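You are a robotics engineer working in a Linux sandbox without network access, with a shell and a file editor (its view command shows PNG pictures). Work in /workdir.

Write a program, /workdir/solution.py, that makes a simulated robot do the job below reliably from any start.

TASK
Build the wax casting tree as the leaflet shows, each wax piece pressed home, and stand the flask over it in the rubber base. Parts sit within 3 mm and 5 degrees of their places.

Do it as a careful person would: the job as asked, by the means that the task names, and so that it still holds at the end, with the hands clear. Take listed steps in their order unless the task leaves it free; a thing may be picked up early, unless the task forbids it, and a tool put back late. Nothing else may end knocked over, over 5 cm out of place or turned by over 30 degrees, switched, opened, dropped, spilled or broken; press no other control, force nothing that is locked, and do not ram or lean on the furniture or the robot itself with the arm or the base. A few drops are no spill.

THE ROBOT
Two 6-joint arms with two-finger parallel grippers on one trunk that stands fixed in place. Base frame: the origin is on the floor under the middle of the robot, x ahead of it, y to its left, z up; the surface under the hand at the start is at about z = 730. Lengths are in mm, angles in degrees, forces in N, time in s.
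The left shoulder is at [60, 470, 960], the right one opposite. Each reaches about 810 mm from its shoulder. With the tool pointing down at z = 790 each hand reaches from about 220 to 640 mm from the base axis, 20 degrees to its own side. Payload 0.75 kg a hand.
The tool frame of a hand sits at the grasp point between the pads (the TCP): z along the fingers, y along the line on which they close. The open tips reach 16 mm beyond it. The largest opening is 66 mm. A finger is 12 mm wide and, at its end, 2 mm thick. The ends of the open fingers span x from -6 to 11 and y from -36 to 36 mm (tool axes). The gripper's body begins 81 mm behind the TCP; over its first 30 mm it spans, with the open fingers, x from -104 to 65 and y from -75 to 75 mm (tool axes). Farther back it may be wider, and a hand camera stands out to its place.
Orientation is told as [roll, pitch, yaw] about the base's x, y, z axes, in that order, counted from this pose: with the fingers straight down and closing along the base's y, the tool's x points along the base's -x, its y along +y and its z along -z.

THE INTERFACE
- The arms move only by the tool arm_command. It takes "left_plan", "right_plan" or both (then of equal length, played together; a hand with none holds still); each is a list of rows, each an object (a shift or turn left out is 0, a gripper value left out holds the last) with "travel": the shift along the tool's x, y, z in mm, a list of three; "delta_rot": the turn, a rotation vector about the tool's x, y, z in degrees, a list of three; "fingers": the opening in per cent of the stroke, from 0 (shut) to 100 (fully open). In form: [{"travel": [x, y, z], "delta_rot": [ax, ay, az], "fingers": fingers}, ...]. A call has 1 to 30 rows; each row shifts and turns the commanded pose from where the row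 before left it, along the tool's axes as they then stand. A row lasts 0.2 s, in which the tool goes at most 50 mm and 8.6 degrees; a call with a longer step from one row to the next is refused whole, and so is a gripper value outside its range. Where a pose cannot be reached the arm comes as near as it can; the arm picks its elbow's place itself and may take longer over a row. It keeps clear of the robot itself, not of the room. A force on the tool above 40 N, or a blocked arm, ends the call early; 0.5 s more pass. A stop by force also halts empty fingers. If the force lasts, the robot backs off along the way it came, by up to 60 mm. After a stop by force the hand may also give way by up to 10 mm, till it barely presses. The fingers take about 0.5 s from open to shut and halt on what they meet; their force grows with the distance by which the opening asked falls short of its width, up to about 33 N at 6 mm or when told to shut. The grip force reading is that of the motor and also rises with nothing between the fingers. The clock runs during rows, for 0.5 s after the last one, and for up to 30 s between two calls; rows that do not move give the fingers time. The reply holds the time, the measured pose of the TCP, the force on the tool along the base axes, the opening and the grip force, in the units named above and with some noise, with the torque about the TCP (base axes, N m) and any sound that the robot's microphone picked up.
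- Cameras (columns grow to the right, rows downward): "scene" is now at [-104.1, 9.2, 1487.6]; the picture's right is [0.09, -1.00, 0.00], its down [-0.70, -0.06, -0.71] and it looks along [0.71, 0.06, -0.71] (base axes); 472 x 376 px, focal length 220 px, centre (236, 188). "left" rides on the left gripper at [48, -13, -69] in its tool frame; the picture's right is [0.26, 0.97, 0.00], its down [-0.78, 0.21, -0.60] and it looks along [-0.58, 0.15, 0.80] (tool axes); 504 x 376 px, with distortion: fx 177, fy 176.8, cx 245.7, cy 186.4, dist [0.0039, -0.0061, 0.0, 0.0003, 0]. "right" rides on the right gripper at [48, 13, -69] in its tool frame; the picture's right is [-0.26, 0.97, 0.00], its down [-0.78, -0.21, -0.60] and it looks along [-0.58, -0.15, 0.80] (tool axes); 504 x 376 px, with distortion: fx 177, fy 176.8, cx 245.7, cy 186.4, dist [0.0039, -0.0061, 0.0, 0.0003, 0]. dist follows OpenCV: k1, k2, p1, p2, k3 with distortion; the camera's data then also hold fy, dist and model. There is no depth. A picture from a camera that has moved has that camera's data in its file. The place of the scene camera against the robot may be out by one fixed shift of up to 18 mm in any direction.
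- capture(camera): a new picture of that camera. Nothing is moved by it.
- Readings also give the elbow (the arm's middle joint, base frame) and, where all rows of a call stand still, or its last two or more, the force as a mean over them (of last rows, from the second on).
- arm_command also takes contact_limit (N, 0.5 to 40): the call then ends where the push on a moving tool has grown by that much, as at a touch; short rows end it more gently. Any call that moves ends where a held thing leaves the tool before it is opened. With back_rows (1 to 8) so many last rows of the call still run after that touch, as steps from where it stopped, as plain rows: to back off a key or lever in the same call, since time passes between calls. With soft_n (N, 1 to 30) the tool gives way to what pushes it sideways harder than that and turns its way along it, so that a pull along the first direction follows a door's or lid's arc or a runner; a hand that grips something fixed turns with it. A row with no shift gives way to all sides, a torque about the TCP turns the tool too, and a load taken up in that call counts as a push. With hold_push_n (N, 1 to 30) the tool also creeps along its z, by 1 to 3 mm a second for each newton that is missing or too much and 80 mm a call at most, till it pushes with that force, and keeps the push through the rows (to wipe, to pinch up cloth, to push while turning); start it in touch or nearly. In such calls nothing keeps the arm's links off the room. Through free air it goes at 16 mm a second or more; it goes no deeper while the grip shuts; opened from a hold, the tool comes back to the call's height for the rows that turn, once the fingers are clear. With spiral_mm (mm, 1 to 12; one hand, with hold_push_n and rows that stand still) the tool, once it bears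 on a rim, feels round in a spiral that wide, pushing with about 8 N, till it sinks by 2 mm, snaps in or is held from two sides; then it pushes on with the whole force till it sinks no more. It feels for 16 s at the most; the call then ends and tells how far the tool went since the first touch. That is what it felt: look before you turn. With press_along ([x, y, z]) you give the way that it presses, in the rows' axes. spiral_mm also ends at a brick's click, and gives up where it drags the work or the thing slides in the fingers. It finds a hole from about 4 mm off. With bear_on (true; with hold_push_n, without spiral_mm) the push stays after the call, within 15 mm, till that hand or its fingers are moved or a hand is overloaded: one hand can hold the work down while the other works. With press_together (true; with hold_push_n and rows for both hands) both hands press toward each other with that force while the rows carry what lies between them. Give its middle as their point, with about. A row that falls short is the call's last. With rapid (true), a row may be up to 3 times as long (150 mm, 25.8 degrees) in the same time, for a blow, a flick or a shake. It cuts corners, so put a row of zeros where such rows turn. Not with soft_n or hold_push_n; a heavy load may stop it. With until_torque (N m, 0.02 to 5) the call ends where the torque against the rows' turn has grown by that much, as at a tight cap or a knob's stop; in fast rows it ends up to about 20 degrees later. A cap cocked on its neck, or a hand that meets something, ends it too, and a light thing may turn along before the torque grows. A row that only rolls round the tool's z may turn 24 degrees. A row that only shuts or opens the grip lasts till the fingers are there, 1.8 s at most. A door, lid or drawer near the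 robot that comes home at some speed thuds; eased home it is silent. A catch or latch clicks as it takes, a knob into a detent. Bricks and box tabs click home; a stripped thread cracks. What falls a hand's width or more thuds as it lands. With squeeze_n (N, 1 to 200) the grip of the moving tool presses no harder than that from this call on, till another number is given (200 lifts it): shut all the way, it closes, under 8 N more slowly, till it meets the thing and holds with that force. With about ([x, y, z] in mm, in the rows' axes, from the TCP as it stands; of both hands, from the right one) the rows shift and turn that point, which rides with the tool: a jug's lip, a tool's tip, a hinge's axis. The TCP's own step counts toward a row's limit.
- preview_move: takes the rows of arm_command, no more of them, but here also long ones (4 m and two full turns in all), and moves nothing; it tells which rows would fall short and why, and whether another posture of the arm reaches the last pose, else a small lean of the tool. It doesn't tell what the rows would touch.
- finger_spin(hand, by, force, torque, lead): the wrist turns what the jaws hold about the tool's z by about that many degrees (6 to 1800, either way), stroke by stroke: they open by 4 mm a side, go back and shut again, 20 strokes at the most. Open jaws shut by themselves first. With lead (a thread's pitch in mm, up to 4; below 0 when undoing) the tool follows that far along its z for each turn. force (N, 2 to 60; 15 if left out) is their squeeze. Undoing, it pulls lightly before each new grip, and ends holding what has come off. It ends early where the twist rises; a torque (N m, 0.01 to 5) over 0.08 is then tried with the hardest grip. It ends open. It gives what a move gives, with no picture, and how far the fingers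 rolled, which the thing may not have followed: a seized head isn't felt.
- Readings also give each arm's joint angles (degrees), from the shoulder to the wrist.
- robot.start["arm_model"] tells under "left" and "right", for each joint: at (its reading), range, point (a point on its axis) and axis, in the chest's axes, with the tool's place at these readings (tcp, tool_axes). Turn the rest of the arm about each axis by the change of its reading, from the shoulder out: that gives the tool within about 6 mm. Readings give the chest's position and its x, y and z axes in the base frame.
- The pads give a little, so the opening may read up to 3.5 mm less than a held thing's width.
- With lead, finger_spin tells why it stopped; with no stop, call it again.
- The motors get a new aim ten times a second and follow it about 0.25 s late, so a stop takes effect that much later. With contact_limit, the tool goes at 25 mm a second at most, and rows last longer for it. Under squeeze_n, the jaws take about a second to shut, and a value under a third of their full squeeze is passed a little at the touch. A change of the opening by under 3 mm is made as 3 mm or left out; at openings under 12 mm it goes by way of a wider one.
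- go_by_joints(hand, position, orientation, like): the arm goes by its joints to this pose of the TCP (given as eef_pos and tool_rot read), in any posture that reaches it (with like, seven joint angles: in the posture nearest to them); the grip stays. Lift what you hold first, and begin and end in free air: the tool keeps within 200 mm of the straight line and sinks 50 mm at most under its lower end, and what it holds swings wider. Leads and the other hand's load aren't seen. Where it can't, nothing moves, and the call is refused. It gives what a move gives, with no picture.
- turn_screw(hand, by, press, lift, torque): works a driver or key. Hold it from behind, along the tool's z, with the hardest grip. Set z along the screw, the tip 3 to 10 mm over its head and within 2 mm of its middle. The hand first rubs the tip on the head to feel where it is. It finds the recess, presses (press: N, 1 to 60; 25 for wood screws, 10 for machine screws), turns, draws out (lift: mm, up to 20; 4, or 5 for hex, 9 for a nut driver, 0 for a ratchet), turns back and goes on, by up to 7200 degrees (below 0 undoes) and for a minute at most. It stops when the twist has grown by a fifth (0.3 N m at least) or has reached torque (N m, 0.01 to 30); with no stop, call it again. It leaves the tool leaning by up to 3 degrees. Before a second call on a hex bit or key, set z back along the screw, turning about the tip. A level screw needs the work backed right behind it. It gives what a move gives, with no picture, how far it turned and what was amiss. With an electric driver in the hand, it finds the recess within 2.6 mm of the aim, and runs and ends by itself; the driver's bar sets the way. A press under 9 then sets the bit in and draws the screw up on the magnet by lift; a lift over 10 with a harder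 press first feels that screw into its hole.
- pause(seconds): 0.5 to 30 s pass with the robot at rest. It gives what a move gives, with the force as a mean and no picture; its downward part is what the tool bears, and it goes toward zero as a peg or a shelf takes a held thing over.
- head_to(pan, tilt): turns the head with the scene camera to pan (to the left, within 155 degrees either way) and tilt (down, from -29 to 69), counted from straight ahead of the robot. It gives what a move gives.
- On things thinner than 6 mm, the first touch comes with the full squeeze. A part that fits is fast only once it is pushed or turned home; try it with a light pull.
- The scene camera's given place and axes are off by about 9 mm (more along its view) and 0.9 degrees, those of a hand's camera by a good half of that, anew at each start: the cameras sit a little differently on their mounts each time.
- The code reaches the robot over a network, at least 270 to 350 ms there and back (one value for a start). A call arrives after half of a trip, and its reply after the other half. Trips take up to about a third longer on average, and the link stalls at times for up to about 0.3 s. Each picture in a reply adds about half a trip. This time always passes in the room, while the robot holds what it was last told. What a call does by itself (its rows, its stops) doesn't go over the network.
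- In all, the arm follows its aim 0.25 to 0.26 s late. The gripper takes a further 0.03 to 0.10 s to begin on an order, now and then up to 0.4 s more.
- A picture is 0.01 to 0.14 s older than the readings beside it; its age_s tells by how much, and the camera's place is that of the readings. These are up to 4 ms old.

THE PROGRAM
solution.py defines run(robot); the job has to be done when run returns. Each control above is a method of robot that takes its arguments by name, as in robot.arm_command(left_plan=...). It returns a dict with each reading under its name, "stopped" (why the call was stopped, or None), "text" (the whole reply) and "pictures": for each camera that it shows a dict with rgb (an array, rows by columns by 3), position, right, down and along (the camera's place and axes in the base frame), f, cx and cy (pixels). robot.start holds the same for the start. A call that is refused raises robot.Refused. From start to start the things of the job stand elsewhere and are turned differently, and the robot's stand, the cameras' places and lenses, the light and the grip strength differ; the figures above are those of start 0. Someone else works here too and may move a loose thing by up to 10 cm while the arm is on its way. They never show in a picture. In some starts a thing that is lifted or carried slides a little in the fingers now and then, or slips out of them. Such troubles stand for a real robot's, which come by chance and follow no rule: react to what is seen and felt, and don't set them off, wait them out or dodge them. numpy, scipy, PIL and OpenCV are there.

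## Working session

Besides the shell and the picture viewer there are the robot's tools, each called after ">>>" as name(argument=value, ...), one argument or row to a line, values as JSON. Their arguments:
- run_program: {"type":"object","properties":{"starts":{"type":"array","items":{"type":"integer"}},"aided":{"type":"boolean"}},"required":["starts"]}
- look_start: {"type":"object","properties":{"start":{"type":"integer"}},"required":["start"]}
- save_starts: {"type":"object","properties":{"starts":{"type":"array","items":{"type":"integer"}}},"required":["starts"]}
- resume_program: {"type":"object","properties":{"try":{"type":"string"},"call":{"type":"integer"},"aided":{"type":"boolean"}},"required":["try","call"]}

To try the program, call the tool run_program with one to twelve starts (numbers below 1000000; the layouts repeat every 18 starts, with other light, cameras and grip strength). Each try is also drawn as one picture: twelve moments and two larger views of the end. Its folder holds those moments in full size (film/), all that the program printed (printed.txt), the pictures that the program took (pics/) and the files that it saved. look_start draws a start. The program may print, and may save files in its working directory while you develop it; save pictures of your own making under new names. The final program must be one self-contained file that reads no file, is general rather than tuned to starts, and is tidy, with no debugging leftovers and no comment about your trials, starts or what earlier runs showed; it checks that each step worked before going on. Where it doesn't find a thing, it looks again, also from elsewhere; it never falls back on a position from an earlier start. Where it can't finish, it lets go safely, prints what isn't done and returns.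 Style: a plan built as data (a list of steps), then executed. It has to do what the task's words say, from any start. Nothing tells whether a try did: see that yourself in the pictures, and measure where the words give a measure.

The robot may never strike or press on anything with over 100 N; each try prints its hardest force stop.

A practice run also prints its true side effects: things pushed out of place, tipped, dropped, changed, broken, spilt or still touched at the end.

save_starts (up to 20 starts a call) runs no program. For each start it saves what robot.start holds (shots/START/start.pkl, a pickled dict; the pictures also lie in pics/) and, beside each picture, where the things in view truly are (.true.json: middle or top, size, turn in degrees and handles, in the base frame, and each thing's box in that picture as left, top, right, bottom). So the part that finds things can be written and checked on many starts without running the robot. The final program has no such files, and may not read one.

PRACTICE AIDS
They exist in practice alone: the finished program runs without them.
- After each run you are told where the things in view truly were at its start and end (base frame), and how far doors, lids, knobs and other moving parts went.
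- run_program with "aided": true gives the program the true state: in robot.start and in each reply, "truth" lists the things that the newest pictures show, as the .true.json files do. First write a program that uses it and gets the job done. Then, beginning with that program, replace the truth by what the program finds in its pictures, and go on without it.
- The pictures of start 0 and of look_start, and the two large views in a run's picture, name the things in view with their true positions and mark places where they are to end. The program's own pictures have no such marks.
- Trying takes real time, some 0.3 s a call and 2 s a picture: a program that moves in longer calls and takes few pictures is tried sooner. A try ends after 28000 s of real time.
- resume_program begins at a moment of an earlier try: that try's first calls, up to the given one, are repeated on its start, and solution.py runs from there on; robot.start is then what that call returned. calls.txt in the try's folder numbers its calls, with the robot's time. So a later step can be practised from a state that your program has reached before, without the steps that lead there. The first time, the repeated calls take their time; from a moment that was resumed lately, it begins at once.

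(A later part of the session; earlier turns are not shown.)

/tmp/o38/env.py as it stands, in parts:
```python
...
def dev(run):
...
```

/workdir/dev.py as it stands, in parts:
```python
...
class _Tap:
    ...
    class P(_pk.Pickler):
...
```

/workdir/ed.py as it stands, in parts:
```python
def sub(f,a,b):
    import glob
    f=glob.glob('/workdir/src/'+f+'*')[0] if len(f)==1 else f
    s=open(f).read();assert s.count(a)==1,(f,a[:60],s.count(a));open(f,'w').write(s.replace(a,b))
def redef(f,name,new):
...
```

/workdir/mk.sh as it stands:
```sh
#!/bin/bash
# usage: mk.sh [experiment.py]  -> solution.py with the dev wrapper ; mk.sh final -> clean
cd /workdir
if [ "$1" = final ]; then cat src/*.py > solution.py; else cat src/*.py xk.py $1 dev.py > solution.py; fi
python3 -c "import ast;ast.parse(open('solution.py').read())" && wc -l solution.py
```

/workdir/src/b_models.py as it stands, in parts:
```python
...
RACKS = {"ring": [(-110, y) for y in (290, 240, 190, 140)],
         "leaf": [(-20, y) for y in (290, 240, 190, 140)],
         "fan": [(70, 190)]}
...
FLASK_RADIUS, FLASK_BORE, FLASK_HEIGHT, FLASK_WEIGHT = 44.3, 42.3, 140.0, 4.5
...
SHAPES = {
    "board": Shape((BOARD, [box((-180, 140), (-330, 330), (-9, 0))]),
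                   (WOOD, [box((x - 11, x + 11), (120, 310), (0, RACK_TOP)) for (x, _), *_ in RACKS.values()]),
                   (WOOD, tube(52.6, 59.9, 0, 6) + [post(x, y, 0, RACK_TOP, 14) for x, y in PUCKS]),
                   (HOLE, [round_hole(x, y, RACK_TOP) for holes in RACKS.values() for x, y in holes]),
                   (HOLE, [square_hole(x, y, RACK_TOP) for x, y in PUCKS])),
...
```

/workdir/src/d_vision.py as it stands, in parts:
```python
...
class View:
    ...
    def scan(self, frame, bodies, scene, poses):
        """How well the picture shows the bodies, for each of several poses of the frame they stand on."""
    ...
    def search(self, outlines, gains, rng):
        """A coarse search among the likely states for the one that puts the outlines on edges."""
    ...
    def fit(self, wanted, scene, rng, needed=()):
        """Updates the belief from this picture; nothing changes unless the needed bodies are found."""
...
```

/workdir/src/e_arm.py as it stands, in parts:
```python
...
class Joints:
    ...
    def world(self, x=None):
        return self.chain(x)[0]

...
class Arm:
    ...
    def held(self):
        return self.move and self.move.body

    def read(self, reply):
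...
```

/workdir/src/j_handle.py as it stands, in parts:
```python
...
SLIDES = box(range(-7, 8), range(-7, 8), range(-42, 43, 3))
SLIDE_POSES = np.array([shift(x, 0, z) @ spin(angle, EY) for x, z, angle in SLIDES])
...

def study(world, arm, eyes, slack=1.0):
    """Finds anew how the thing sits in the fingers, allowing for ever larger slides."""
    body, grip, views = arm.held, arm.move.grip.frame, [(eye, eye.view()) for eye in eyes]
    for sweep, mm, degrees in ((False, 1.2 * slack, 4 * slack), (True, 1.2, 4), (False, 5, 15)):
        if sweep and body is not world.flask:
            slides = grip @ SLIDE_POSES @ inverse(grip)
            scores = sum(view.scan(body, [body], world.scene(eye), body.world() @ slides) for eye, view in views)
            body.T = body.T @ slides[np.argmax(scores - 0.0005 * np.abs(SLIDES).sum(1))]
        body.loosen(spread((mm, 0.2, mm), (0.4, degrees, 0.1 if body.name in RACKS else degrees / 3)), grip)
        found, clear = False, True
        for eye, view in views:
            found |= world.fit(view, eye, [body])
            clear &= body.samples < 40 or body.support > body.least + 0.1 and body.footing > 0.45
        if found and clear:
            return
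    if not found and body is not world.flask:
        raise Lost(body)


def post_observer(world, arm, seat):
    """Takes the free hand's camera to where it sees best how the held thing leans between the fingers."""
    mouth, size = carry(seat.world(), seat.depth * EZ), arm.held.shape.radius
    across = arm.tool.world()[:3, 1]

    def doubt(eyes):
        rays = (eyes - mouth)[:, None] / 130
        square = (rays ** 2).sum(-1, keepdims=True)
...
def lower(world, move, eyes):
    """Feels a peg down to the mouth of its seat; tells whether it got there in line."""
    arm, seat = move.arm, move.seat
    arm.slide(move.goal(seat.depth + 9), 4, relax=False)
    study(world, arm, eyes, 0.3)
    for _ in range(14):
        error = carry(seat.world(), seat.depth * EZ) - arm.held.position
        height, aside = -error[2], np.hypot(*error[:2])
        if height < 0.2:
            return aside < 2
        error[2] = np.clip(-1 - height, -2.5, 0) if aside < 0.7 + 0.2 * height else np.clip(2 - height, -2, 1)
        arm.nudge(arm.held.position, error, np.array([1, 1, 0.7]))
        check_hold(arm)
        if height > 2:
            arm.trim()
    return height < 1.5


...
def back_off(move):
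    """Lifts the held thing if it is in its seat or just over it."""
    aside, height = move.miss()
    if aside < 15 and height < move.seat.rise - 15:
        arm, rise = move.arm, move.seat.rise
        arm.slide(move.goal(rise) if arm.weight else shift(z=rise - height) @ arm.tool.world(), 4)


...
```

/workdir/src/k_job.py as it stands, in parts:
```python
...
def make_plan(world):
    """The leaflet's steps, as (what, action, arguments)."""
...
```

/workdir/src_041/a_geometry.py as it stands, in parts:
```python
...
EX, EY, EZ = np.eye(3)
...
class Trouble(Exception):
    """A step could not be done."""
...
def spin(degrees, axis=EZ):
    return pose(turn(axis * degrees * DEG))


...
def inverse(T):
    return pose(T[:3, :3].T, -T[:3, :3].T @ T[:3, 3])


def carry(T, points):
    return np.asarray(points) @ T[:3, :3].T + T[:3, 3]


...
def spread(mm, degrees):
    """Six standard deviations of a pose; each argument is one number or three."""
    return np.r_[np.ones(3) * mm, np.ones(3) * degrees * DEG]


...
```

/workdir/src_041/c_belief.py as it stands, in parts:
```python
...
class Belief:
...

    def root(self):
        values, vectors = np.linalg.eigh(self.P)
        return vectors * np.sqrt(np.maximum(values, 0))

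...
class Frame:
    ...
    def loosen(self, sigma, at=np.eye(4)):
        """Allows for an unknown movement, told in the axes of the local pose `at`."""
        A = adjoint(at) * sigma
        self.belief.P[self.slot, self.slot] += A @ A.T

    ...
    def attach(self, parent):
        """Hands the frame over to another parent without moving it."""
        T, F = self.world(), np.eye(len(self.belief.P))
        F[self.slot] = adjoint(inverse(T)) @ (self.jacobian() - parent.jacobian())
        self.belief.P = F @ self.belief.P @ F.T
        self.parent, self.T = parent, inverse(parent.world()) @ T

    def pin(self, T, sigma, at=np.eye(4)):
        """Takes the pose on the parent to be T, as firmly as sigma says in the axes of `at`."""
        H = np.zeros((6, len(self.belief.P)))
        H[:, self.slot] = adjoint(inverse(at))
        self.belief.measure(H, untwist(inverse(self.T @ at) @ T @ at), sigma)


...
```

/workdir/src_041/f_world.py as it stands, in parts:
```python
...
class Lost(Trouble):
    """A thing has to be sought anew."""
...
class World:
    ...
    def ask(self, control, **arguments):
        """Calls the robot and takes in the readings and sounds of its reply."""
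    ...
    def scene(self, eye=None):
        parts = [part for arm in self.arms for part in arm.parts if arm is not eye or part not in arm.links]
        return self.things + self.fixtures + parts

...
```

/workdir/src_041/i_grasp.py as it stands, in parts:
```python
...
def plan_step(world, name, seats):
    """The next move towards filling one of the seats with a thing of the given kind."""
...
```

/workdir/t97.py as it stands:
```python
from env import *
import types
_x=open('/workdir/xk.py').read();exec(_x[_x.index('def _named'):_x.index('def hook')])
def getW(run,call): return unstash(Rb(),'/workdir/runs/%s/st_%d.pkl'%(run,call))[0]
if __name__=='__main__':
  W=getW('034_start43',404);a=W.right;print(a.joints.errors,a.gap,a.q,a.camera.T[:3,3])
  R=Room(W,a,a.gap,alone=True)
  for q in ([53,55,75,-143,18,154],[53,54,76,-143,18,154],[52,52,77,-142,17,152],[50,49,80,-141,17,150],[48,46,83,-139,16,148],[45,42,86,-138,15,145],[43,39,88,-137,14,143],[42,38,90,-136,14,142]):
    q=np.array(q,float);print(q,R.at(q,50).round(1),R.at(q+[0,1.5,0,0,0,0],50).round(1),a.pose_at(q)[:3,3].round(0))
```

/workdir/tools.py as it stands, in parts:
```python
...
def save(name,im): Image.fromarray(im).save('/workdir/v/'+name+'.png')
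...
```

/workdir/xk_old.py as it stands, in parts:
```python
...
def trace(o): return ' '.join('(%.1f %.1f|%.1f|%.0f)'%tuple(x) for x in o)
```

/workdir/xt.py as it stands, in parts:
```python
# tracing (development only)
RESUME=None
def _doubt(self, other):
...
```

```bash
cd /workdir && cp -r src src_043 && cat > t127.py <<'E'
# replay of the flask step's perception with study variants
from env import *
from t97 import getW
import re,copy
def save_(b): return b.P.copy(),[(n,vars(n).copy()) for n in b.nodes]
def restore_(b,s):
    b.P=s[0].copy()
    for n,v in s[1]: vars(n).update(v)
def study_v(world,arm,views,slack,mode):
    body,grip=arm.held,arm.move.grip.frame
    best=(-1e9,save_(world.belief));pat=''
    if 'own' in mode: views=views[::-1]
    for sweep, mm, degrees in ((False, 1.2 * slack, 4 * slack), (True, 1.2, 4), (False, 5, 15)):
        body.loosen(spread((mm, 0.2, mm), (0.4, degrees, degrees / 3)), grip)
        m,clear,ns=0,True,[]
        for eye,view in views:
            ok=world.fit(view,eye,[body]);m+=ok*body.support*body.samples;pat+='%d(%.2f/%d)'%(ok,body.support,body.samples);ns.append(body.samples)
            clear&=body.samples<40 or body.support>body.least+.1
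        if m and clear: return pat
        if 'scan' in mode and m: m=sum(n*view.scan(body,[body],world.scene(eye),body.world()[None])[0] for n,(eye,view) in zip(ns,views))
        pat+='=%.0f '%m
        if m and m>best[0]: best=(m,save_(world.belief))
    if 'best' in mode: restore_(world.belief,best[1])
    return pat
class Rep:
    class Refused(Exception): pass
    def __init__(s,D,i): s.L=D['log'];s.i=i;s.last=None
    def arm_command(s,**k):
        if s.L[s.i+1][0]=='arm_command': s.i+=1;s.last=s.L[s.i][2]
        return s.last
    def capture(s,camera):
        while s.L[s.i+1][0]!='capture': s.W.ask('arm_command')
        s.i+=1;return s.L[s.i][2]
def go(run,mode):
    T=open(f'runs/{run}/trace.txt').read();m=re.search(r'\[(\d+) \d+s\] === step 9',T)
    if not m: return
    c=int(m[1]);D=dev(run);W=getW(run,c);R=W.robot=Rep(D,c);R.W=W
    rest=T[m.start():];studies=[int(x) for x in re.findall(r'\[(\d+) \d+s\]   study',rest)]
    rim=make_plan(W)[9][2][1];mv=plan_step(W,'flask',rim)
    global study,travel,park
    old=study,travel,park;study=lambda *a:None;travel=park=lambda *a,**k:None
    first=studies[0]
    # pick by hand
    shut=int(re.search(r'\[(\d+) \d+s\]  shut',rest)[1]);arm,body,grip=mv.arm,mv.body,mv.grip
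    while R.i<shut:
        if R.L[R.i+1][0]=='capture':
            e=getattr(W,R.L[R.i+1][1]['camera']);W.fit(e.view(),e)
        else: W.ask('arm_command')
    study,travel,park=old
    body.T=body.T@spin(grip.askew);body.attach(arm.tool);arm.move=mv
    body.loosen(spread((0.7,2,0.5),(3,2,6 if grip.aligns[2]<5 else 2)),grip.frame);body.pin(inverse(grip.hold),spread((50,.25,50),grip.aligns),grip.frame)
    out=[]
    for k,s in enumerate(studies[:NS]):
        views=[]
        while R.i<s:
            if R.L[R.i+1][0]=='capture': e=getattr(W,R.L[R.i+1][1]['camera']);views.append((e,e.view()))
            else: W.ask('arm_command');views=[]
        pat=study_v(W,arm,views,1 if k<2 else .3,mode)
        out.append((s,pat,carry(inverse(arm.camera.world()),body.position),carry(inverse(rim[0].world()),body.position)))
    return out
NS=6
if __name__=='__main__':
  for run in sys.argv[2:]:
    for mode in sys.argv[1].split(','):
        o=go(run,mode)
        if not o: continue
        ref=o[-1][2]
        print(run,mode,'dev',np.array([np.linalg.norm(x[2]-ref) for x in o]).round(1),flush=True)
        if len(sys.argv)<6:
            for x in o: print('   ',x[0],x[2].round(1),x[3].round(1),x[1])
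E
export OMP_NUM_THREADS=1 OPENBLAS_NUM_THREADS=1; time python3 t127.py old,best,bestscan,bestown 043_start142 042_start131
```

```text
043_start142 old dev [ 1.5  1.5 18.3  8.   1.9  0. ]
    448 [ -57.8 -105.4  183. ] [  -7.3 -283.    18.5] 1(0.38/207)=78 1(0.36/218)=78 1(0.38/222)=85 
    453 [ -57.4 -105.8  182.7] [  1.8  -1.8 165.1] 0(0.00/0)1(0.43/228)
    456 [ -53.  -102.7  199. ] [ -6.4  11.9 132.5] 0(0.21/104)1(0.43/216)=93 0(0.24/101)1(0.46/222)=103 1(0.49/118)0(0.09/185)=58 
    459 [ -57.4 -111.6  187.3] [ 14.7 -22.5 123. ] 0(0.02/73)0(0.08/178)=0 0(0.02/70)0(0.26/219)=0 1(0.32/70)0(0.21/229)=22 
    462 [ -57.5 -105.3  183.1] [ 18.  -13.5  91.6] 0(0.16/169)0(0.15/198)=0 0(0.15/157)1(0.32/213)=68 1(0.56/154)1(0.48/227)
    465 [ -58.7 -106.   181.9] [ 14.7 -11.9  73.9] 1(0.58/214)1(0.43/221)
043_start142 best dev [1.5 1.5 1.9 2.3 1.8 0. ]
    448 [ -57.8 -105.4  183. ] [  -7.3 -283.    18.5] 1(0.38/207)=78 1(0.36/218)=78 1(0.38/222)=85 
    453 [ -57.4 -105.8  182.7] [  1.8  -1.8 165.1] 0(0.00/0)1(0.43/228)
    456 [ -57.2 -105.6  182.9] [  1.6  -1.5 138.7] 0(0.21/104)1(0.43/216)=93 0(0.24/101)1(0.46/222)=103 1(0.49/118)0(0.09/185)=58 
    459 [ -56.9 -105.4  183.2] [ 14.  -21.  130.6] 1(0.61/57)1(0.53/228)
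    462 [ -57.5 -105.2  183. ] [ 17.9 -13.3  91.5] 1(0.59/161)1(0.48/232)
    465 [ -58.7 -105.8  181.8] [ 14.8 -11.7  73.9] 1(0.59/212)1(0.45/215)
043_start142 bestscan dev [ 1.5  1.5 18.3  8.   1.9  0. ]
    448 [ -57.8 -105.4  183. ] [  -7.3 -283.    18.5] 1(0.38/207)=35 1(0.36/218)=38 1(0.38/222)=38 
    453 [ -57.4 -105.8  182.7] [  1.8  -1.8 165.1] 0(0.00/0)1(0.43/228)
    456 [ -53.  -102.7  199. ] [ -6.4  11.9 132.5] 0(0.21/104)1(0.43/216)=54 0(0.24/101)1(0.46/222)=57 1(0.49/118)0(0.09/185)=58 
    459 [ -57.4 -111.6  187.3] [ 14.7 -22.5 123. ] 0(0.02/73)0(0.08/178)=0 0(0.02/70)0(0.26/219)=0 1(0.32/70)0(0.21/229)=41 
    462 [ -57.5 -105.3  183.1] [ 18.  -13.5  91.6] 0(0.16/169)0(0.15/198)=0 0(0.15/157)1(0.32/213)=46 1(0.56/154)1(0.48/227)
    465 [ -58.7 -106.   181.9] [ 14.7 -11.9  73.9] 1(0.58/214)1(0.43/221)
043_start142 bestown dev [1.6 1.7 1.8 2.3 1.9 0. ]
    448 [ -57.8 -105.4  183. ] [  -7.3 -283.    18.5] 1(0.38/207)=78 1(0.36/218)=78 1(0.38/222)=85 
    453 [ -57.4 -105.7  182.8] [  1.7  -1.7 165.1] 1(0.44/221)0(0.00/0)
    456 [ -57.3 -105.6  182.8] [  1.8  -1.6 138.7] 1(0.46/220)0(0.21/101)=101 1(0.46/219)0(0.21/101)=101 1(0.41/216)0(0.25/118)=89 
    459 [ -56.9 -105.4  183.1] [ 14.  -21.1 130.6] 1(0.55/232)1(0.65/56)
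    462 [ -57.5 -105.2  183. ] [ 18.2 -13.5  91.5] 1(0.45/236)1(0.55/163)
    465 [ -58.7 -105.9  181.8] [ 13.9 -12.   74.8] 1(0.44/226)1(0.57/218)
042_start131 old dev [0.7 2.2 3.  0.4 0.2 0. ]
    480 [  15.6 -143.6  109.1] [  13.  -299.3   17. ] 1(0.55/89)
    486 [  15.3 -143.5  110.9] [  0.6  -4.8 162.6] 0(0.00/0)1(0.42/152)
    489 [  15.1 -145.4  106.1] [ -5.2  -7.6 137.6] 0(0.04/48)1(0.47/128)=61 0(0.06/49)1(0.45/131)=58 0(0.02/45)1(0.49/148)=73 
    492 [  15.6 -143.9  109.1] [ -0.1  -6.2 114.7] 0(0.28/146)1(0.47/148)=69 0(0.27/145)1(0.49/142)=69 1(0.43/138)1(0.44/125)
    495 [  15.4 -144.2  108.7] [ 2.   0.8 98.3] 1(0.54/222)1(0.49/119)
    498 [  15.6 -144.1  108.8] [ 0.5  2.7 70.7] 1(0.52/301)1(0.61/105)
042_start131 best dev [0.7 2.2 3.  0.4 0.2 0. ]
    480 [  15.6 -143.6  109.1] [  13.  -299.3   17. ] 1(0.55/89)
    486 [  15.3 -143.5  110.9] [  0.6  -4.8 162.6] 0(0.00/0)1(0.42/152)
    489 [  15.1 -145.4  106.1] [ -5.2  -7.6 137.6] 0(0.04/48)1(0.47/128)=61 0(0.06/49)1(0.45/131)=58 0(0.02/45)1(0.49/148)=73 
    492 [  15.6 -143.9  109.1] [ -0.1  -6.2 114.7] 0(0.28/146)1(0.47/148)=69 0(0.27/145)1(0.49/142)=69 1(0.43/138)1(0.44/125)
    495 [  15.4 -144.2  108.7] [ 2.   0.8 98.3] 1(0.54/222)1(0.49/119)
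    498 [  15.6 -144.1  108.8] [ 0.5  2.7 70.7] 1(0.52/301)1(0.61/105)
042_start131 bestscan dev [0.7 2.2 3.  0.4 0.2 0. ]
    480 [  15.6 -143.6  109.1] [  13.  -299.3   17. ] 1(0.55/89)
    486 [  15.3 -143.5  110.9] [  0.6  -4.8 162.6] 0(0.00/0)1(0.42/152)
    489 [  15.1 -145.4  106.1] [ -5.2  -7.6 137.6] 0(0.04/48)1(0.47/128)=35 0(0.06/49)1(0.45/131)=39 0(0.02/45)1(0.49/148)=46 
    492 [  15.6 -143.9  109.1] [ -0.1  -6.2 114.7] 0(0.28/146)1(0.47/148)=57 0(0.27/145)1(0.49/142)=48 1(0.43/138)1(0.44/125)
    495 [  15.4 -144.2  108.7] [ 2.   0.8 98.3] 1(0.54/222)1(0.49/119)
    498 [  15.6 -144.1  108.8] [ 0.5  2.7 70.7] 1(0.52/301)1(0.61/105)
042_start131 bestown dev [0.5 1.3 0.7 0.2 0.1 0. ]
    480 [  15.6 -143.6  109.1] [  13.  -299.3   17. ] 1(0.55/89)
    486 [  15.4 -143.7  110.2] [ -0.1  -4.8 162.5] 1(0.44/151)0(0.00/0)
    489 [  15.3 -144.4  108.5] [ -2.8  -6.8 138.2] 1(0.50/133)0(0.08/53)=66 1(0.45/129)0(0.05/53)=58 1(0.48/120)0(0.02/55)=57 
    492 [  15.7 -143.9  109.1] [ -0.3  -6.3 114.6] 1(0.48/114)1(0.41/138)
    495 [  15.5 -144.1  108.9] [ 2.   0.9 98.2] 1(0.48/118)1(0.54/224)
    498 [  15.6 -144.   109. ] [ 0.5  2.6 70.7] 1(0.61/108)1(0.55/298)
real	2m2.378s
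user	2m2.591s
sys	0m1.721s
```

```bash
cd /workdir && export OMP_NUM_THREADS=1 OPENBLAS_NUM_THREADS=1
R1=$(ls runs | grep -E '^04[12]_start' | grep -v 042_start142 | head -12 | tr '\n' ' '); R2=$(ls runs | grep -E '^04[23]_start' | grep -v 042_start142 | tail -12 | tr '\n' ' ')
(timeout 560 python3 t127.py old,bestown $R1 > o1.txt 2>&1 &) ; timeout 560 python3 t127.py old,bestown $R2 > o2.txt 2>&1; sleep 5; cat o1.txt o2.txt
python3 - <<'E'
import re,glob,numpy as np
rows=[]
for f in sorted(glob.glob('/workdir/runs/0[34]*_start*/trace.txt')):
    T=open(f).read();m=re.search(r'=== step \d+ stand the flask',T)
    if not m or f<'/workdir/runs/036': continue
    seg=T[m.start():]
    if 'observer' not in seg or ' dip ' not in seg: continue
    seg=seg[seg.index('observer'):seg.index(' dip ')]
    at=[np.array(x.split(),float) for x in re.findall(r'study .*? at \[(.*?)\]',seg)]
    if len(at)!=8: continue
    H=[145,120,95,70,48,34,22];A=[0,0,0,0,0,3,4.5]
    rows.append([np.hypot(abs(np.hypot(*a[:2])-s),a[2]-h) for a,h,s in zip(at[1:],H,A)])
rows=np.array(rows);print(len(rows));print(np.sort(rows,0)[-5:].round(1))
E
```

```text
041_start108 old dev [0.5 0.3 0.3 0.3 0.3 0. ]
041_start108 bestown dev [0.6 0.4 0.4 0.3 0.2 0. ]
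041_start109 old dev [2.5 0.6 0.2 0.6 0.3 0. ]
041_start109 bestown dev [3.2 1.5 0.4 0.6 0.1 0. ]
Traceback (most recent call last):
  File "/workdir/t127.py", line 65, in <module>
    o=go(run,mode)
  File "/workdir/t127.py", line 56, in go
    if R.L[R.i+1][0]=='capture': e=getattr(W,R.L[R.i+1][1]['camera']);views.append((e,e.view()))
                                                                                      ^^^^^^
AttributeError: 'function' object has no attribute 'view'
043_start142 old dev [ 1.5  1.5 18.3  8.   1.9  0. ]
043_start142 bestown dev [1.6 1.7 1.8 2.3 1.9 0. ]
043_start144 old dev [1.4 0.8 1.1 0.4 0.1 0. ]
043_start144 bestown dev [1.4 0.7 0.9 0.5 0.1 0. ]
043_start145 old dev [11.2  0.4  0.2  0.3  0.2  0. ]
043_start145 bestown dev [12.7  7.7  6.4  5.6  1.6  0. ]
043_start147 old dev [1.5 0.5 0.3 0.2 0.1 0. ]
043_start147 bestown dev [1.6 0.6 0.6 0.3 0.4 0. ]
043_start149 old dev [0.6 0.6 0.4 0.2 0.3 0. ]
043_start149 bestown dev [3.  4.5 3.7 0.5 0.4 0. ]
043_start150 old dev [0.5 0.8 0.5 0.2 0.3 0. ]
043_start150 bestown dev [0.4 0.4 0.3 0.3 0.5 0. ]
043_start151 old dev [1.3 1.6 1.4 0.6 0.2 0. ]
043_start151 bestown dev [1.3 2.1 3.1 0.6 0.3 0. ]
043_start153 old dev [4.8 2.1 2.3 2.  2.1 0. ]
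043_start153 bestown dev [2.4 0.5 0.6 0.9 0.6 0. ]
043_start157 old dev [3.6 0.3 0.3 0.3 0.2 0. ]
043_start157 bestown dev [3.5 0.1 0.1 0.2 0.1 0. ]
043_start159 old dev [0.6 1.  0.5 0.4 0.3 0. ]
043_start159 bestown dev [0.7 0.6 0.4 0.2 0.2 0. ]
043_start160 old dev [4.5 0.3 0.2 0.2 0.2 0. ]
043_start160 bestown dev [4.4 0.6 0.3 0.2 0.2 0. ]
043_start161 old dev [4.8 1.5 0.4 0.5 0.1 0. ]
043_start161 bestown dev [4.8 1.4 0.4 0.5 0.1 0. ]
35
[[4.9 3.7 4.1 3.5 3.5 2.1 3. ]
 [4.9 4.  4.2 3.8 3.9 2.1 3. ]
 [5.3 4.1 4.3 4.1 4.1 2.5 4.9]
 [6.2 5.1 4.5 4.4 4.7 3.3 6.2]
 [9.4 7.8 4.6 4.4 6.5 4.4 6.3]]
```

```bash
cd /workdir && export OMP_NUM_THREADS=1 OPENBLAS_NUM_THREADS=1
(python3 t127.py best,bestown 043_start149 043_start153 > o1.txt 2>&1 &) ; python3 t127.py best,bestown 043_start145 043_start151 > o2.txt 2>&1; sleep 8; cat o1.txt o2.txt
```

```text
043_start149 best dev [0.6 0.6 0.4 0.2 0.3 0. ]
    413 [  18.9 -147.4  128.6] [  10.9 -297.5   17.9] 1(0.51/169)
    418 [  19.4 -146.6  129.4] [  1.7  -0.4 163.7] 1(1.00/8)1(0.56/229)
    421 [  19.3 -146.7  129. ] [  2.6  -1.4 141.1] 1(0.52/29)1(0.58/212)
    424 [  19.1 -147.1  128.8] [  3.4  -0.9 121.1] 1(0.70/91)1(0.55/220)
    427 [  19.1 -147.3  128.8] [-0.3  0.3 95. ] 1(0.57/165)1(0.61/200)
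    430 [  19.3 -147.1  128.9] [ 1.5 -1.9 70.1] 1(0.57/250)1(0.62/180)
043_start149 bestown dev [3.  4.5 3.7 0.5 0.4 0. ]
    413 [  18.9 -147.4  128.6] [  10.9 -297.5   17.9] 1(0.51/169)
    418 [  19.3 -147.7  127.2] [ -0.4  -1.1 162.9] 1(0.56/215)1(1.00/9)
    421 [  19.4 -147.2  127.9] [  1.1  -2.  140.9] 1(0.57/210)1(0.55/27)
    424 [  19.4 -146.6  132. ] [  4.9  -0.2 121.1] 1(0.54/216)0(0.29/102)=118 1(0.50/219)0(0.16/94)=110 1(0.46/231)1(0.42/85)
    427 [  19.4 -146.8  131.9] [ 1.1  1.4 95.1] 1(0.47/203)1(0.51/174)
    430 [  19.5 -146.9  131.6] [ 2.4 -1.4 70. ] 1(0.47/202)1(0.50/243)
043_start153 best dev [4.8 2.1 2.3 2.  2.1 0. ]
    495 [  30.2 -124.2  155.3] [  -7.2 -239.1   18.2] 1(0.53/143)
    499 [  28.9 -122.9  157.4] [  0.1  -2.5 166.5] 1(0.50/43)1(0.56/177)
    502 [  29.  -122.9  157.2] [ -1.1  -2.2 142.1] 1(0.58/73)1(0.56/179)
    505 [  29.  -122.6  157.4] [  0.8  -0.2 119.8] 1(0.45/126)1(0.53/181)
    508 [  29.  -122.7  157.3] [-0.6 -0.3 93.9] 1(0.43/211)1(0.50/181)
    511 [  28.8 -122.   159.3] [ 3.7 -2.9 72.4] 1(0.52/290)1(0.46/186)
043_start153 bestown dev [2.4 0.5 0.6 0.9 0.6 0. ]
    495 [  30.2 -124.2  155.3] [  -7.2 -239.1   18.2] 1(0.53/143)
    499 [  28.9 -122.9  157.5] [  0.1  -2.4 166.5] 1(0.58/170)1(0.43/50)
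    502 [  28.9 -122.8  157.5] [ -1.2  -2.3 142.1] 1(0.56/173)1(0.53/74)
    505 [  29.  -122.6  157.9] [  0.9  -0.3 119.8] 1(0.50/184)1(0.41/129)
    508 [  28.9 -122.6  157.5] [-0.6 -0.4 94. ] 1(0.54/181)1(0.39/232)=189 1(0.53/178)1(0.42/217)
    511 [  29. -123.  157.] [ 1.8 -1.2 72.5] 1(0.54/181)1(0.38/280)=205 1(0.60/178)1(0.32/327)=213 1(0.55/182)1(0.36/286)=205 
043_start145 best dev [11.2  0.4  0.2  0.3  0.2  0. ]
    410 [ -42.9 -116.6  177. ] [  32.1 -155.4   15.9] 1(0.42/107)
    414 [ -40.1 -123.6  169.2] [ -1.   -4.9 166.9] 1(0.80/49)1(0.60/117)
    417 [ -39.8 -123.7  169. ] [  1.3  -0.2 145.8] 1(0.60/79)1(0.59/122)
    420 [ -39.8 -123.7  169.1] [ -1.3  -1.3 119.7] 1(0.57/120)1(0.57/123)
    423 [ -39.8 -123.8  169. ] [ 1.3  1.2 94.9] 1(0.63/227)1(0.58/135)
    426 [ -39.9 -123.9  169. ] [-1.7 -0.8 68.8] 1(0.64/230)1(0.52/164)
043_start145 bestown dev [12.7  7.7  6.4  5.6  1.6  0. ]
    410 [ -42.9 -116.6  177. ] [  32.1 -155.4   15.9] 1(0.42/107)
    414 [ -44.2 -129.3  162.9] [  8.2  -5.6 166.1] 1(0.42/116)0(0.04/55)=49 1(0.40/114)0(0.03/60)=46 1(0.38/150)0(0.16/52)=57 
    417 [ -41.8 -128.8  163. ] [  9.4  -2.3 146.2] 1(0.52/115)0(0.11/84)=60 1(0.48/116)0(0.06/84)=55 1(0.57/112)1(0.34/81)=91 
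    420 [ -41.4 -128.3  163.6] [  6.9  -3.3 119.8] 1(0.59/112)1(0.35/155)=120 1(0.56/103)1(0.35/139)=107 1(0.59/101)1(0.39/141)=114 
    423 [ -40.2 -126.   166.6] [ 5.3 -0.  95.3] 1(0.54/123)0(0.28/226)=67 1(0.59/122)0(0.28/226)=72 1(0.63/124)0(0.05/223)=79 
    426 [ -40.1 -125.   167.8] [ 0.4 -1.7 69.1] 1(0.59/133)0(0.05/245)=78 1(0.56/132)0(0.10/252)=74 1(0.57/134)0(0.09/248)=76 
043_start151 best dev [1.3 1.6 1.4 0.6 0.2 0. ]
    533 [  16.4 -142.5  112. ] [   7.5 -262.5   17. ] 1(0.46/179)
    538 [  16.  -143.   111.7] [ -1.   -2.9 163.8] 0(0.00/0)1(0.70/188)
    541 [  16.3 -142.7  111.9] [  1.1   0.6 144.4] 1(0.50/30)1(0.71/167)
    544 [  16.2 -142.6  112.7] [  1.7  -2.  121. ] 1(0.45/61)1(0.61/161)
    547 [  16.3 -142.4  113.1] [-3.3  1.9 93.3] 1(0.60/175)1(0.62/150)
    550 [  16.2 -142.5  113.2] [ 0.5 -0.5 68.7] 1(0.64/273)1(0.62/150)
043_start151 bestown dev [1.3 2.1 3.1 0.6 0.3 0. ]
    533 [  16.4 -142.5  112. ] [   7.5 -262.5   17. ] 1(0.46/179)
    538 [  16.1 -143.1  111.3] [ -1.5  -2.8 163.8] 1(0.66/183)0(0.00/0)
    541 [  16.1 -143.5  110.3] [ -1.4  -0.7 144.3] 1(0.71/165)1(0.37/17)
    544 [  16.2 -142.7  112.8] [  1.9  -2.4 121.1] 1(0.59/163)1(0.36/63)=118 1(0.59/163)1(0.47/66)
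    547 [  16.3 -142.6  113. ] [-3.3  1.8 93.3] 1(0.64/143)1(0.60/171)
    550 [  16.3 -142.5  113.3] [ 0.4 -0.4 68.8] 1(0.61/144)1(0.66/271)
```

```bash
cd /workdir && export OMP_NUM_THREADS=1 OPENBLAS_NUM_THREADS=1 && cat ed.py | head -40; cat > p.py <<'E'
from ed import *
sub('c','''    def root(self):''','''    def save(self):
        return self.P.copy(), [vars(node).copy() for node in self.nodes]

    def restore(self, saved):
        self.P = saved[0].copy()
        for node, state in zip(self.nodes, saved[1]):
            vars(node).update(state)

    def root(self):''')
redef('j','study','''def study(world, arm, eyes, slack=1.0):
    """Finds anew how the thing sits in the fingers, allowing for ever larger slides; tells whether it was seen.

    If no fit is a clear one, the one that matches the most edge points is kept.
    """
    body, grip, views = arm.held, arm.move.grip.frame, [(eye, eye.view()) for eye in eyes]
    most, best = 0, world.belief.save()
    for sweep, mm, degrees in ((False, 1.2 * slack, 4 * slack), (True, 1.2, 4), (False, 5, 15)):
        if sweep and body is not world.flask:
            slides = grip @ SLIDE_POSES @ inverse(grip)
            scores = sum(view.scan(body, [body], world.scene(eye), body.world() @ slides) for eye, view in views)
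            body.T = body.T @ slides[np.argmax(scores - 0.0005 * np.abs(SLIDES).sum(1))]
        body.loosen(spread((mm, 0.2, mm), (0.4, degrees, 0.1 if body.name in RACKS else degrees / 3)), grip)
        matched, clear = 0, True
        for eye, view in views:
            matched += world.fit(view, eye, [body]) * body.support * body.samples
            clear &= body.samples < 40 or body.support > body.least + 0.1 and body.footing > 0.45
        if matched and clear:
            return True
        if matched > most:
            most, best = matched, world.belief.save()
    world.belief.restore(best)
    if not most and body is not world.flask:
        raise Lost(body)
    return most > 0
''')
sub('j','''            study(world, arm, eyes, 0.3)
            move.bias += 0.6 * (arm.held.position - carry(seat.world(), height * EZ) - aside * way)
''','''            seen = study(world, arm, eyes, 0.3)
            error = arm.held.position - carry(seat.world(), height * EZ) - aside * way
            if height < FLASK_HEIGHT and not (seen and np.linalg.norm(error) < 10):
                raise Trouble("the flask is not in line with the tree")
            move.bias += 0.6 * error
''')
sub('j','''    if aside < 15 and height < move.seat.rise - 15:''','''    if aside < move.body.shape.radius and height < move.seat.rise - 15:''')
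E
python3 p.py && python3 -c "
from env import *
print({k:round(v.radius,1) for k,v in SHAPES.items()})"; grep -n "class Shape" -A30 src/a_geometry* src/b_models* | head -60; cat src/i_grasp*
```

```text
def sub(f,a,b):
    import glob
    f=glob.glob('/workdir/src/'+f+'*')[0] if len(f)==1 else f
    s=open(f).read();assert s.count(a)==1,(f,a[:60],s.count(a));open(f,'w').write(s.replace(a,b))
def redef(f,name,new):
    "replace a top-level def/class (or method 'Class.meth') by new text"
    import glob,ast
    f=glob.glob('/workdir/src/'+f+'*')[0];s=open(f).read();body=ast.parse(s).body
    for part in name.split('.'):
        node=[n for n in body if getattr(n,'name',None)==part][0];body=node.body
    L=s.split('\n');a=min([node.lineno]+[d.lineno for d in node.decorator_list])-1;b=node.end_lineno
    if new: L[a:b]=new.strip('\n').split('\n')
    else:
        while b<len(L) and not L[b]: b+=1
        L[a:b]=[]
    open(f,'w').write('\n'.join(L))
{'board': np.float64(366.9), 'base': np.float64(53.3), 'red': np.float64(32.8), 'green': np.float64(33.2), 'ring': np.float64(18.1), 'leaf': np.float64(21.7), 'fan': np.float64(20.5), 'flask': np.float64(82.9), 'table': np.float64(691.2), 'leaflet': np.float64(359.5), 'platform': np.float64(786.2)}
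src/a_geometry.py:143:class Shape:
src/a_geometry.py-144-    """A solid made of convex parts, given as (material, list of corner arrays) pairs."""
src/a_geometry.py-145-
src/a_geometry.py-146-    def __init__(self, *groups):
src/a_geometry.py-147-        self.parts = [corners for _, parts in groups for corners in parts]
src/a_geometry.py-148-        self.material = np.array([material for material, parts in groups for _ in parts])
src/a_geometry.py-149-        self.faces, balls, edges = [], [], []
src/a_geometry.py-150-        for number, corners in enumerate(self.parts):
src/a_geometry.py-151-            hull = ConvexHull(corners)
src/a_geometry.py-152-            normals = hull.equations[:, :3]
src/a_geometry.py-153-            self.faces.append(distinct(hull.equations, 1e-4))
src/a_geometry.py-154-            middle = (corners.min(0) + corners.max(0)) / 2
src/a_geometry.py-155-            balls.append([*middle, np.linalg.norm(corners - middle, axis=1).max()])
src/a_geometry.py-156-            edges += [[*corners[face[i - 1]], *corners[face[i - 2]], *normals[f], *normals[other], number]
src/a_geometry.py-157-                      for f, face in enumerate(hull.simplices) for i, other in enumerate(hull.neighbors[f])
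src/a_geometry.py-158-                      if other > f and normals[f] @ normals[other] < 0.99999]
src/a_geometry.py-159-        most = max(map(len, self.faces))
src/a_geometry.py-160-        self.planes = np.array([np.vstack([p, np.tile(p[0], (most - len(p), 1))]) for p in self.faces])
src/a_geometry.py-161-        self.balls, self.edges = np.array(balls), np.array(edges)
src/a_geometry.py-162-        self.corners = np.vstack(self.parts)
src/a_geometry.py-163-        self.middle, self.half = (self.corners.min(0) + self.corners.max(0)) / 2, np.ptp(self.corners, axis=0) / 2
src/a_geometry.py-164-        self.radius = np.linalg.norm(self.corners - self.middle, axis=1).max()
src/a_geometry.py-165-        self.probes = distinct(self.corners, 2 + self.radius / 12)
src/a_geometry.py-166-
src/a_geometry.py-167-    def cast(self, eye, rays):
src/a_geometry.py-168-        """Distance, material and surface normal where each ray first meets the solid."""
src/a_geometry.py-169-        offset = self.balls[:, :3] - eye
src/a_geometry.py-170-        tangent = (offset ** 2).sum(1) - self.balls[:, 3] ** 2
src/a_geometry.py-171-        near = offset @ rays.T > np.where(tangent > 0, np.sqrt(np.abs(tangent)), -np.inf)[:, None]
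src/a_geometry.py-172-        nearness, material, normal = np.full(len(rays), 1e-9), np.full(len(rays), ROOM), np.zeros_like(rays)
src/a_geometry.py-173-        for part in np.flatnonzero(near.any(1)):
# ------------------------------------------------------------------------------------ planning

class Grip:
    """A way to hold a thing. Its frame lies between the pads, with y along the closing line and z up.

    aligns: how truly the pads line the thing up, in degrees about the frame's axes.
    askew: how far the thing turns in its rack to suit the pads. low: the tips rest on the board.
    """

    def __init__(self, frame, tilt, width, opening, cost, aligns, askew=0, bite=5, low=False, roll=0):
        self.frame, self.width, self.opening, self.cost = frame, width, opening, cost
        self.aligns, self.askew, self.low = np.array(aligns), askew, low
        self.hold = frame @ lean(0, tilt, roll) @ shift(-3, 0, bite - 16)
        self.take = spin(askew) @ self.hold


def face_grips(height, width, stiff=False):
    """Grips on the faces of a flat piece; a stiff one does not quite line up with the pads."""
    return [Grip(spin(side) @ shift(z=height), tilt, width, 22 + abs(askew) / 4,
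                 abs(tilt - 42) / 5 + abs(askew) / 4 + 30 * bool(stiff and askew),
                 (1, 50, 50 if stiff and not askew else 1), askew)
            for side, tilt, askew in box((-90, 90), range(22, 63, 5), (0, -9, 9, -17, 17, -25, 25))]


def edge_grips(height, width):
    return [Grip(spin(side) @ shift(z=height), tilt, width, width + 14, 8 + abs(tilt - 42) / 5, (50, 50, 50))
            for side, tilt in box((0, 180), range(22, 73, 5))]


def low_grips(name, tilts):
    """Grips on the edges of a flat piece that lies on the board."""
    height, width, lying = EDGES[name]
    return [Grip(spin(side) @ shift(lying - 5 - abs(90 - tilt) / 20, 0, height), tilt, width, width + 12,
                 abs(tilt - np.median(tilts)) / 3, (50, 50, 50), low=True, roll=roll)
            for side, tilt, roll in box((0, 180), tilts, (0, 180))]


def trunk_grips(height, width):
    return [Grip(spin(side) @ shift(z=height), tilt, width, 30, abs(tilt - 35) / 5, (1, 50, 50))
            for side, tilt in box(range(0, 360, 15), range(5, 70, 10))]


def wall_grips(radius, top, width):
    return [Grip(spin(angle) @ shift(radius, 0, top - 9 + tilt / 12) @ spin(side), tilt, width, 28,
                 abs(tilt - 20) / 5, (4, 50, 50), bite=9)
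            for angle, side, tilt in box(range(0, 360, 15), (-90, 90), (0, 10, 20, 30, 40, 48, 55))]


def cup_grips(cups, top):
    return [Grip(shift(x, y, top - 4) @ spin(side), tilt, 10.2, 22, 10, (1, 50, 50))
            for x, y in cups for side, tilt in box(range(0, 360, 15), range(65, 140, 15))]


# Where a flat piece is widest, how wide it is there, and how high its edges lie when it is on its side.
EDGES = {"ring": (25, 21.6, 3.3), "leaf": (26.5, 16.2, 2.5), "fan": (35.5, 20.8, 2.3)}
GRIPS = {"ring": face_grips(31, 6.7), "leaf": face_grips(30, 3.8, stiff=True), "fan": face_grips(32, 3.8, stiff=True),
         "red": trunk_grips(39, 12.2), "green": trunk_grips(47, 11),
         "flask": wall_grips(FLASK_RADIUS - 1, FLASK_HEIGHT, 2.8)}
GRIPS |= {name: GRIPS[name] + edge_grips(*EDGES[name][:2]) + low_grips(name, range(46, 65, 4)) for name in RACKS}
# These grips only serve to set a thing down in a handier way.
ROUGH_GRIPS = {"red": cup_grips(RED_CUPS, RED_CUP_TOP), "green": cup_grips(GREEN_CUPS, GREEN_CUP_TOP), "flask": [],
               **{name: low_grips(name, range(66, 115, 8)) for name in RACKS}}
# How a thing is set down on the bare board: how far it leans, and how it is turned about its own axis.
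RESTS = {"red": (48, 45), "green": (56, 0), "flask": (0, 0), **{name: (90, 0) for name in RACKS}}
HANDY_YAWS = (265, 285, 305)
SQUARE, FLAT = spins(0, 90, 180, 270), spins(0, 180)


class Seat:
    """A place for a thing: its frame, the attitudes that the thing may take in it, and how it goes in.

    depth: how far it sinks in; 0 on the bare board. rise: the height it is brought in at.
    play: how far off it may seem once it is in.
    """

    def __init__(self, parent, T, attitudes, depth=PEG, rise=PEG + HOVER, play=2.5, snaps=True):
        self.parent, self.T, self.attitudes, self.play = parent, T, attitudes, play
        self.depth, self.rise, self.snaps, self.filled = depth, rise, snaps, False

    def world(self):
        return self.parent.world() @ self.T


class Move:
    """An arm takes a thing by a grip to a seat, where it stands in one of the seat's attitudes."""

    def __init__(self, arm, body, grip, seat, attitude):
        self.arm, self.body, self.grip, self.seat, self.attitude = arm, body, grip, seat, attitude
        self.bias = np.zeros(3)

    def goal(self, rise):
        """The tool's pose with the held thing so far above its seat.

        High up, the thing may lean towards the arm to spare that a full stretch.
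        """
        foot, hold = self.seat.world() @ shift(z=rise), self.attitude @ inverse(self.body.T)
        axis = unit(np.cross(foot[:3, 3] - self.arm.kinematics.shoulder, EZ)) @ foot[:3, :3]
        angles = np.linspace(0, np.clip((rise - PEG - HOVER) / 9, 0, 14), 8)
        poses = np.array([foot @ spin(angle, axis) @ hold for angle in angles])
        return poses[np.argmin(strain(self.arm.angles_for(poses)) + angles / 10)]

    def miss(self):
        """How far the foot of the thing is beside and above its seat."""
        x, y, z = carry(inverse(self.seat.world()), self.body.position)
        return np.hypot(x, y), z


def strain(q):
    """How awkward postures are: stretched out, with a straight wrist or near a joint's stop."""
    over = [(q[..., 1] - 52) / 4, (30 - q[..., 4]) / 6, (np.abs(q[..., 3]) - 110) / 15, (np.abs(q[..., 5]) - 130) / 15,
            (q[..., 4] - 105) / 6, (52 - q[..., 2]) / 7]
    return np.nan_to_num((np.maximum(over, 0) ** 2).sum(0), nan=np.inf)


def reach_cost(arm, poses, rises):
    """The strain of tool poses and of the places straight above them."""
    costs = [strain(arm.angles_for(shift(z=rise) @ poses.reshape(-1, 4, 4))) for rise in rises]
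    return np.max(costs, axis=0).reshape(poses.shape[:-2])


def raised(T, rise):
    """A tool pose drawn back upwards in the plane between the fingers."""
    return shift(*rise * unit(EZ - T[2, 1] * T[:3, 1])) @ T


def headroom(world, arm, body, gap, T):
    """The least clearance of the hand on its way down to a tool pose."""
    room = Room(world, arm, gap, spare=[body], alone=True)
    return min(room.at(q, 8) for q in arm.angles_for(np.array([raised(T, rise) for rise in (0, 12, HOVER)])))


def pick_headroom(world, arm, body, grip):
    """The least clearance of the open hand on its way to a grip; that to the thing itself counts double."""
    T = body.world() @ grip.take
    room = headroom(world, arm, body, grip.opening, raised(T, 7 * grip.low))
    for q in arm.angles_for(np.array([raised(T, rise) for rise in (0, 8, 16)])) if room > 0 else ():
        points, radii = arm.balls(q, grip.opening)
        room = min(room, 2 * body.shape.clearance(carry(inverse(body.world()), points), radii, 8))
    return room


def crowding(clearance):
    return np.inf if clearance < 2 else 40 / clearance - 5


def by_cost(option):
    return option[0]


def cheapest(costs, extra):
    """The index with the least sum of a known cost and an extra one that is dear to work out."""
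    best = np.inf, None
    for tried, i in enumerate(np.argsort(costs, axis=None)):
        index = np.unravel_index(i, costs.shape)
        if costs[index] >= best[0] or best[1] and tried > 300:
            break
        best = min(best, (costs[index] + extra(*index), index), key=by_cost)
    return best


def slant(body):
    return angle_between(body.world()[:3, 2], EZ)


def plan_move(world, arm, body, seat):
    """The best way for an arm to take a thing to a seat, with its cost."""
    upright = slant(body) < 30
    grips = [grip for grip in GRIPS[body.name] + ROUGH_GRIPS[body.name] * (not seat.depth)
             if (upright or not grip.askew) and not (grip.low and (upright or seat.snaps))]
    takes = body.world() @ np.array([grip.take for grip in grips])
    costs = reach_cost(arm, takes, (0, HOVER)) / 2 + [grip.cost for grip in grips] + (takes[:, 2, 1] / 0.2) ** 2
    grips, costs = list(itertools.compress(grips, costs < 100)), costs[costs < 100]
    if not grips:
        return np.inf, None
    places = seat.world() @ seat.attitudes @ np.array([[grip.hold] for grip in grips])
    costs = costs[:, None] + reach_cost(arm, places, (0, min(seat.rise, 80)))
    picking = functools.cache(lambda i: crowding(pick_headroom(world, arm, body, grips[i])))
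    cost, index = cheapest(costs, lambda i, j: picking(i) if picking(i) == np.inf else
                           picking(i) + crowding(headroom(world, arm, body, grips[i].width + 9, places[i, j])))
    return cost, index and Move(arm, body, grips[index[0]], seat, seat.attitudes[index[1]])


def neighbours(world, body):
    """The middles on the board and the radii of all things but one."""
    others = [thing for thing in world.things if thing not in (body, world.board)]
    middles = carry(inverse(world.board.world()), [thing.middle for thing in others])[:, :2]
    return middles, np.array([thing.shape.half[1] for thing in others])


def stands(world, body):
    """The free holes on the board where a wax part can be stood for a new grip."""
    middles, radii = neighbours(world, body)
    if body.name in RACKS:
        yaws = (0, -20, 20) if slant(body) < 30 else (0, -20, 20, -45, 45, 90)
        holes, attitudes = itertools.chain(*RACKS.values(), PUCKS), FLAT
    else:
        holes, yaws, attitudes = [] if body is world.flask else PUCKS, (0,), SQUARE
    return [Seat(world.board, shift(x, y, RACK_TOP - PEG) @ spin(yaw), attitudes, snaps=False) for x, y in holes
            if (cdist([(x, y)], middles) > radii + body.shape.half[1] + 3).all() for yaw in yaws]


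def clearings(world, body, yaws=range(0, 360, 30)):
    """Some of the roomiest spots on the bare board, where a thing can be set down with its top towards the yaws."""
    tilt, turn_ = RESTS[body.name]
    rest = spin(tilt, EY) @ spin(turn_)
    corners = carry(rest, body.shape.corners)
    rest = shift(-corners[:, 0].mean(), 0, 3 - corners[:, 2].min()) @ rest
    attitudes = (spins(*yaws)[:, None] @ rest @ SQUARE).reshape(-1, 4, 4)
    middles, radii = neighbours(world, body)
    spots = box(range(-120, 90, 20), range(-270, 70, 20))
    spots = spots[cdist(spots, PUCKS).min(1) > body.shape.half[1] + 25]
    room = (cdist(spots, middles) - radii).min(1) + world.rng.uniform(0, 70, len(spots))
    roomiest = spots[np.argsort(-room)[::3][:8]]
    return [Seat(world.board, shift(x, y), attitudes, depth=0, snaps=False) for x, y in roomiest]


def plan_relay(world, arms, body, seat):
    """The best move of a wax part to a stand from which one of the arms can take it on to its seat."""
    best, home = (np.inf, None), body.T
    for stand in stands(world, body):
        body.T = stand.T
        onward = min(plan_move(world, arm, body, seat)[0] for arm in arms)
        body.T = home
        for arm in world.arms if onward < best[0] else ():
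            cost, move = plan_move(world, arm, body, stand)
            best = min(best, (cost + onward, move), key=by_cost)
    return best


def plan_stow(world, arm, seats):
    """The best move of the held thing to one of the seats, or None."""
    moves = [Move(arm, arm.held, arm.move.grip, seat, attitude) for seat in seats for attitude in seat.attitudes]
    goals = np.reshape([move.seat.world() @ move.attitude @ inverse(arm.held.T) for move in moves], (-1, 4, 4))
    room = lambda i: crowding(headroom(world, arm, arm.held, arm.gap + 10, goals[i]))
    index = moves and cheapest(reach_cost(arm, goals, (0, PEG + HOVER)), room)[1]
    return moves[index[0]] if index else None


def plan_rescue(world, body, seat):
    """A move that sets a thing down in a handier way, or clears another one out of its way; or None."""
    def urgency(thing):
        if thing is body:
            return 0 if slant(body) > 70 else 100
        return cdist([thing.middle[:2]], [body.middle[:2], seat.world()[:2, 3]]).min() - thing.shape.half[1]

    loose = [thing for thing in world.things if thing is body or thing.name in LOOSE and not thing.placed]
    for thing in sorted((thing for thing in loose if urgency(thing) <= 100), key=urgency):
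        for spot in clearings(world, thing, HANDY_YAWS):
            cost, move = min((plan_move(world, arm, thing, spot) for arm in world.arms), key=by_cost)
            if cost < 60:
                return move
    return None


def plan_step(world, name, seats):
    """The next move towards filling one of the seats with a thing of the given kind."""
    bodies = [body for body in world.stock[name] if not body.placed]
    seats, arms = [seat for seat in seats if not seat.filled], world.arms
    if name in RACKS:
        arms, side = [world.builder], np.sign(world.builder.kinematics.shoulder[1])
        bodies.sort(key=lambda body: -side * body.position[1])
        seats.sort(key=lambda seat: side * seat.T[1, 3])
    for body in bodies:
        cost, move = min((plan_move(world, arm, body, seats[0]) for arm in arms), key=by_cost)
        if cost > 25:
            detour, relay = plan_relay(world, arms, body, seats[0])
            move = relay if detour + 15 < cost else move
        if move:
            return move
    move = plan_rescue(world, bodies[0], seats[0])
    if not move:
        raise Lost(bodies[0], "cannot be taken to its place")
    return move


def arc(world, angle, count):
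    """The movements that turn the base through an angle in so many steps, and leave it level in its ring."""
    start, goal = world.base.world(), world.board.world() @ spin(heading(world.base.T) + angle)
    return np.array([between(start, goal, share) @ inverse(start) for share in np.linspace(0, 1, count + 1)])


def plan_turn(world, handle, angle):
    """The arm and the grip that take a part of the tree farthest through an angle, and the angle that is left."""
    grips = [grip for grip in GRIPS[handle.name] if not (grip.askew or grip.low)]
    for share in (1, 0.85, 0.7, 0.55):
        poses = np.array([arc(world, share * angle + 4 * np.sign(angle), 3) @ handle.world() @ grip.hold
                          for grip in grips])
        costs = np.array([reach_cost(arm, poses, (0, HOVER)).max(1) for arm in world.arms])
        room = lambda i, j: min(headroom(world, world.arms[i], handle, grips[j].opening, T) for T in poses[j])
        index = cheapest(costs + [grip.cost for grip in grips], lambda i, j: crowding(room(i, j)))[1]
        if index:
            return world.arms[index[0]], grips[index[1]], (1 - share) * angle
    raise Trouble("no way to turn the tree")


def plan_stance(world):
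    """Which arm sets the flat pieces, and how far the base is turned to bring their cups within its reach."""
    red = shift(z=BOSS_TOP - PEG)
    green = red @ shift(z=RED_TOP - PEG)
    seats = np.array([red @ shift(x, y, RED_CUP_TOP - PEG) for x, y in RED_CUPS]
                     + [green @ shift(x, y, GREEN_CUP_TOP - PEG) for x, y in GREEN_CUPS])
    holds = np.array([grip.hold for grip in GRIPS["ring"] if grip.cost < 5 and not (grip.askew or grip.low)])
    takes = {name: np.array([grip.take for grip in GRIPS[name] if grip.cost < 15 and not grip.low]) for name in RACKS}
    pieces = [piece.world() @ takes[name] for name in RACKS for piece in world.stock[name]]
    options = []
    for arm in world.arms:
        relays = sum(reach_cost(arm, poses, [0]).min() > 15 for poses in pieces)
        for angle in (0, -20, 20, -28, 28, -36, 36):
            worst = reach_cost(arm, world.board.world() @ spin(angle) @ seats[:, None] @ holds, [0]).min(1).max()
            options.append((worst + 3 * relays + (4 + abs(angle) / 20) * bool(angle), arm, angle))
    return min(options, key=by_cost)[1:]
```

```bash
cd /workdir && sed -e "s#^RESUME=None#RESUME='/workdir/runs/043_start142/st_439.pkl'#" xt.py > xr.py && ./mk.sh xr.py
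```

```text
2412 solution.py
```

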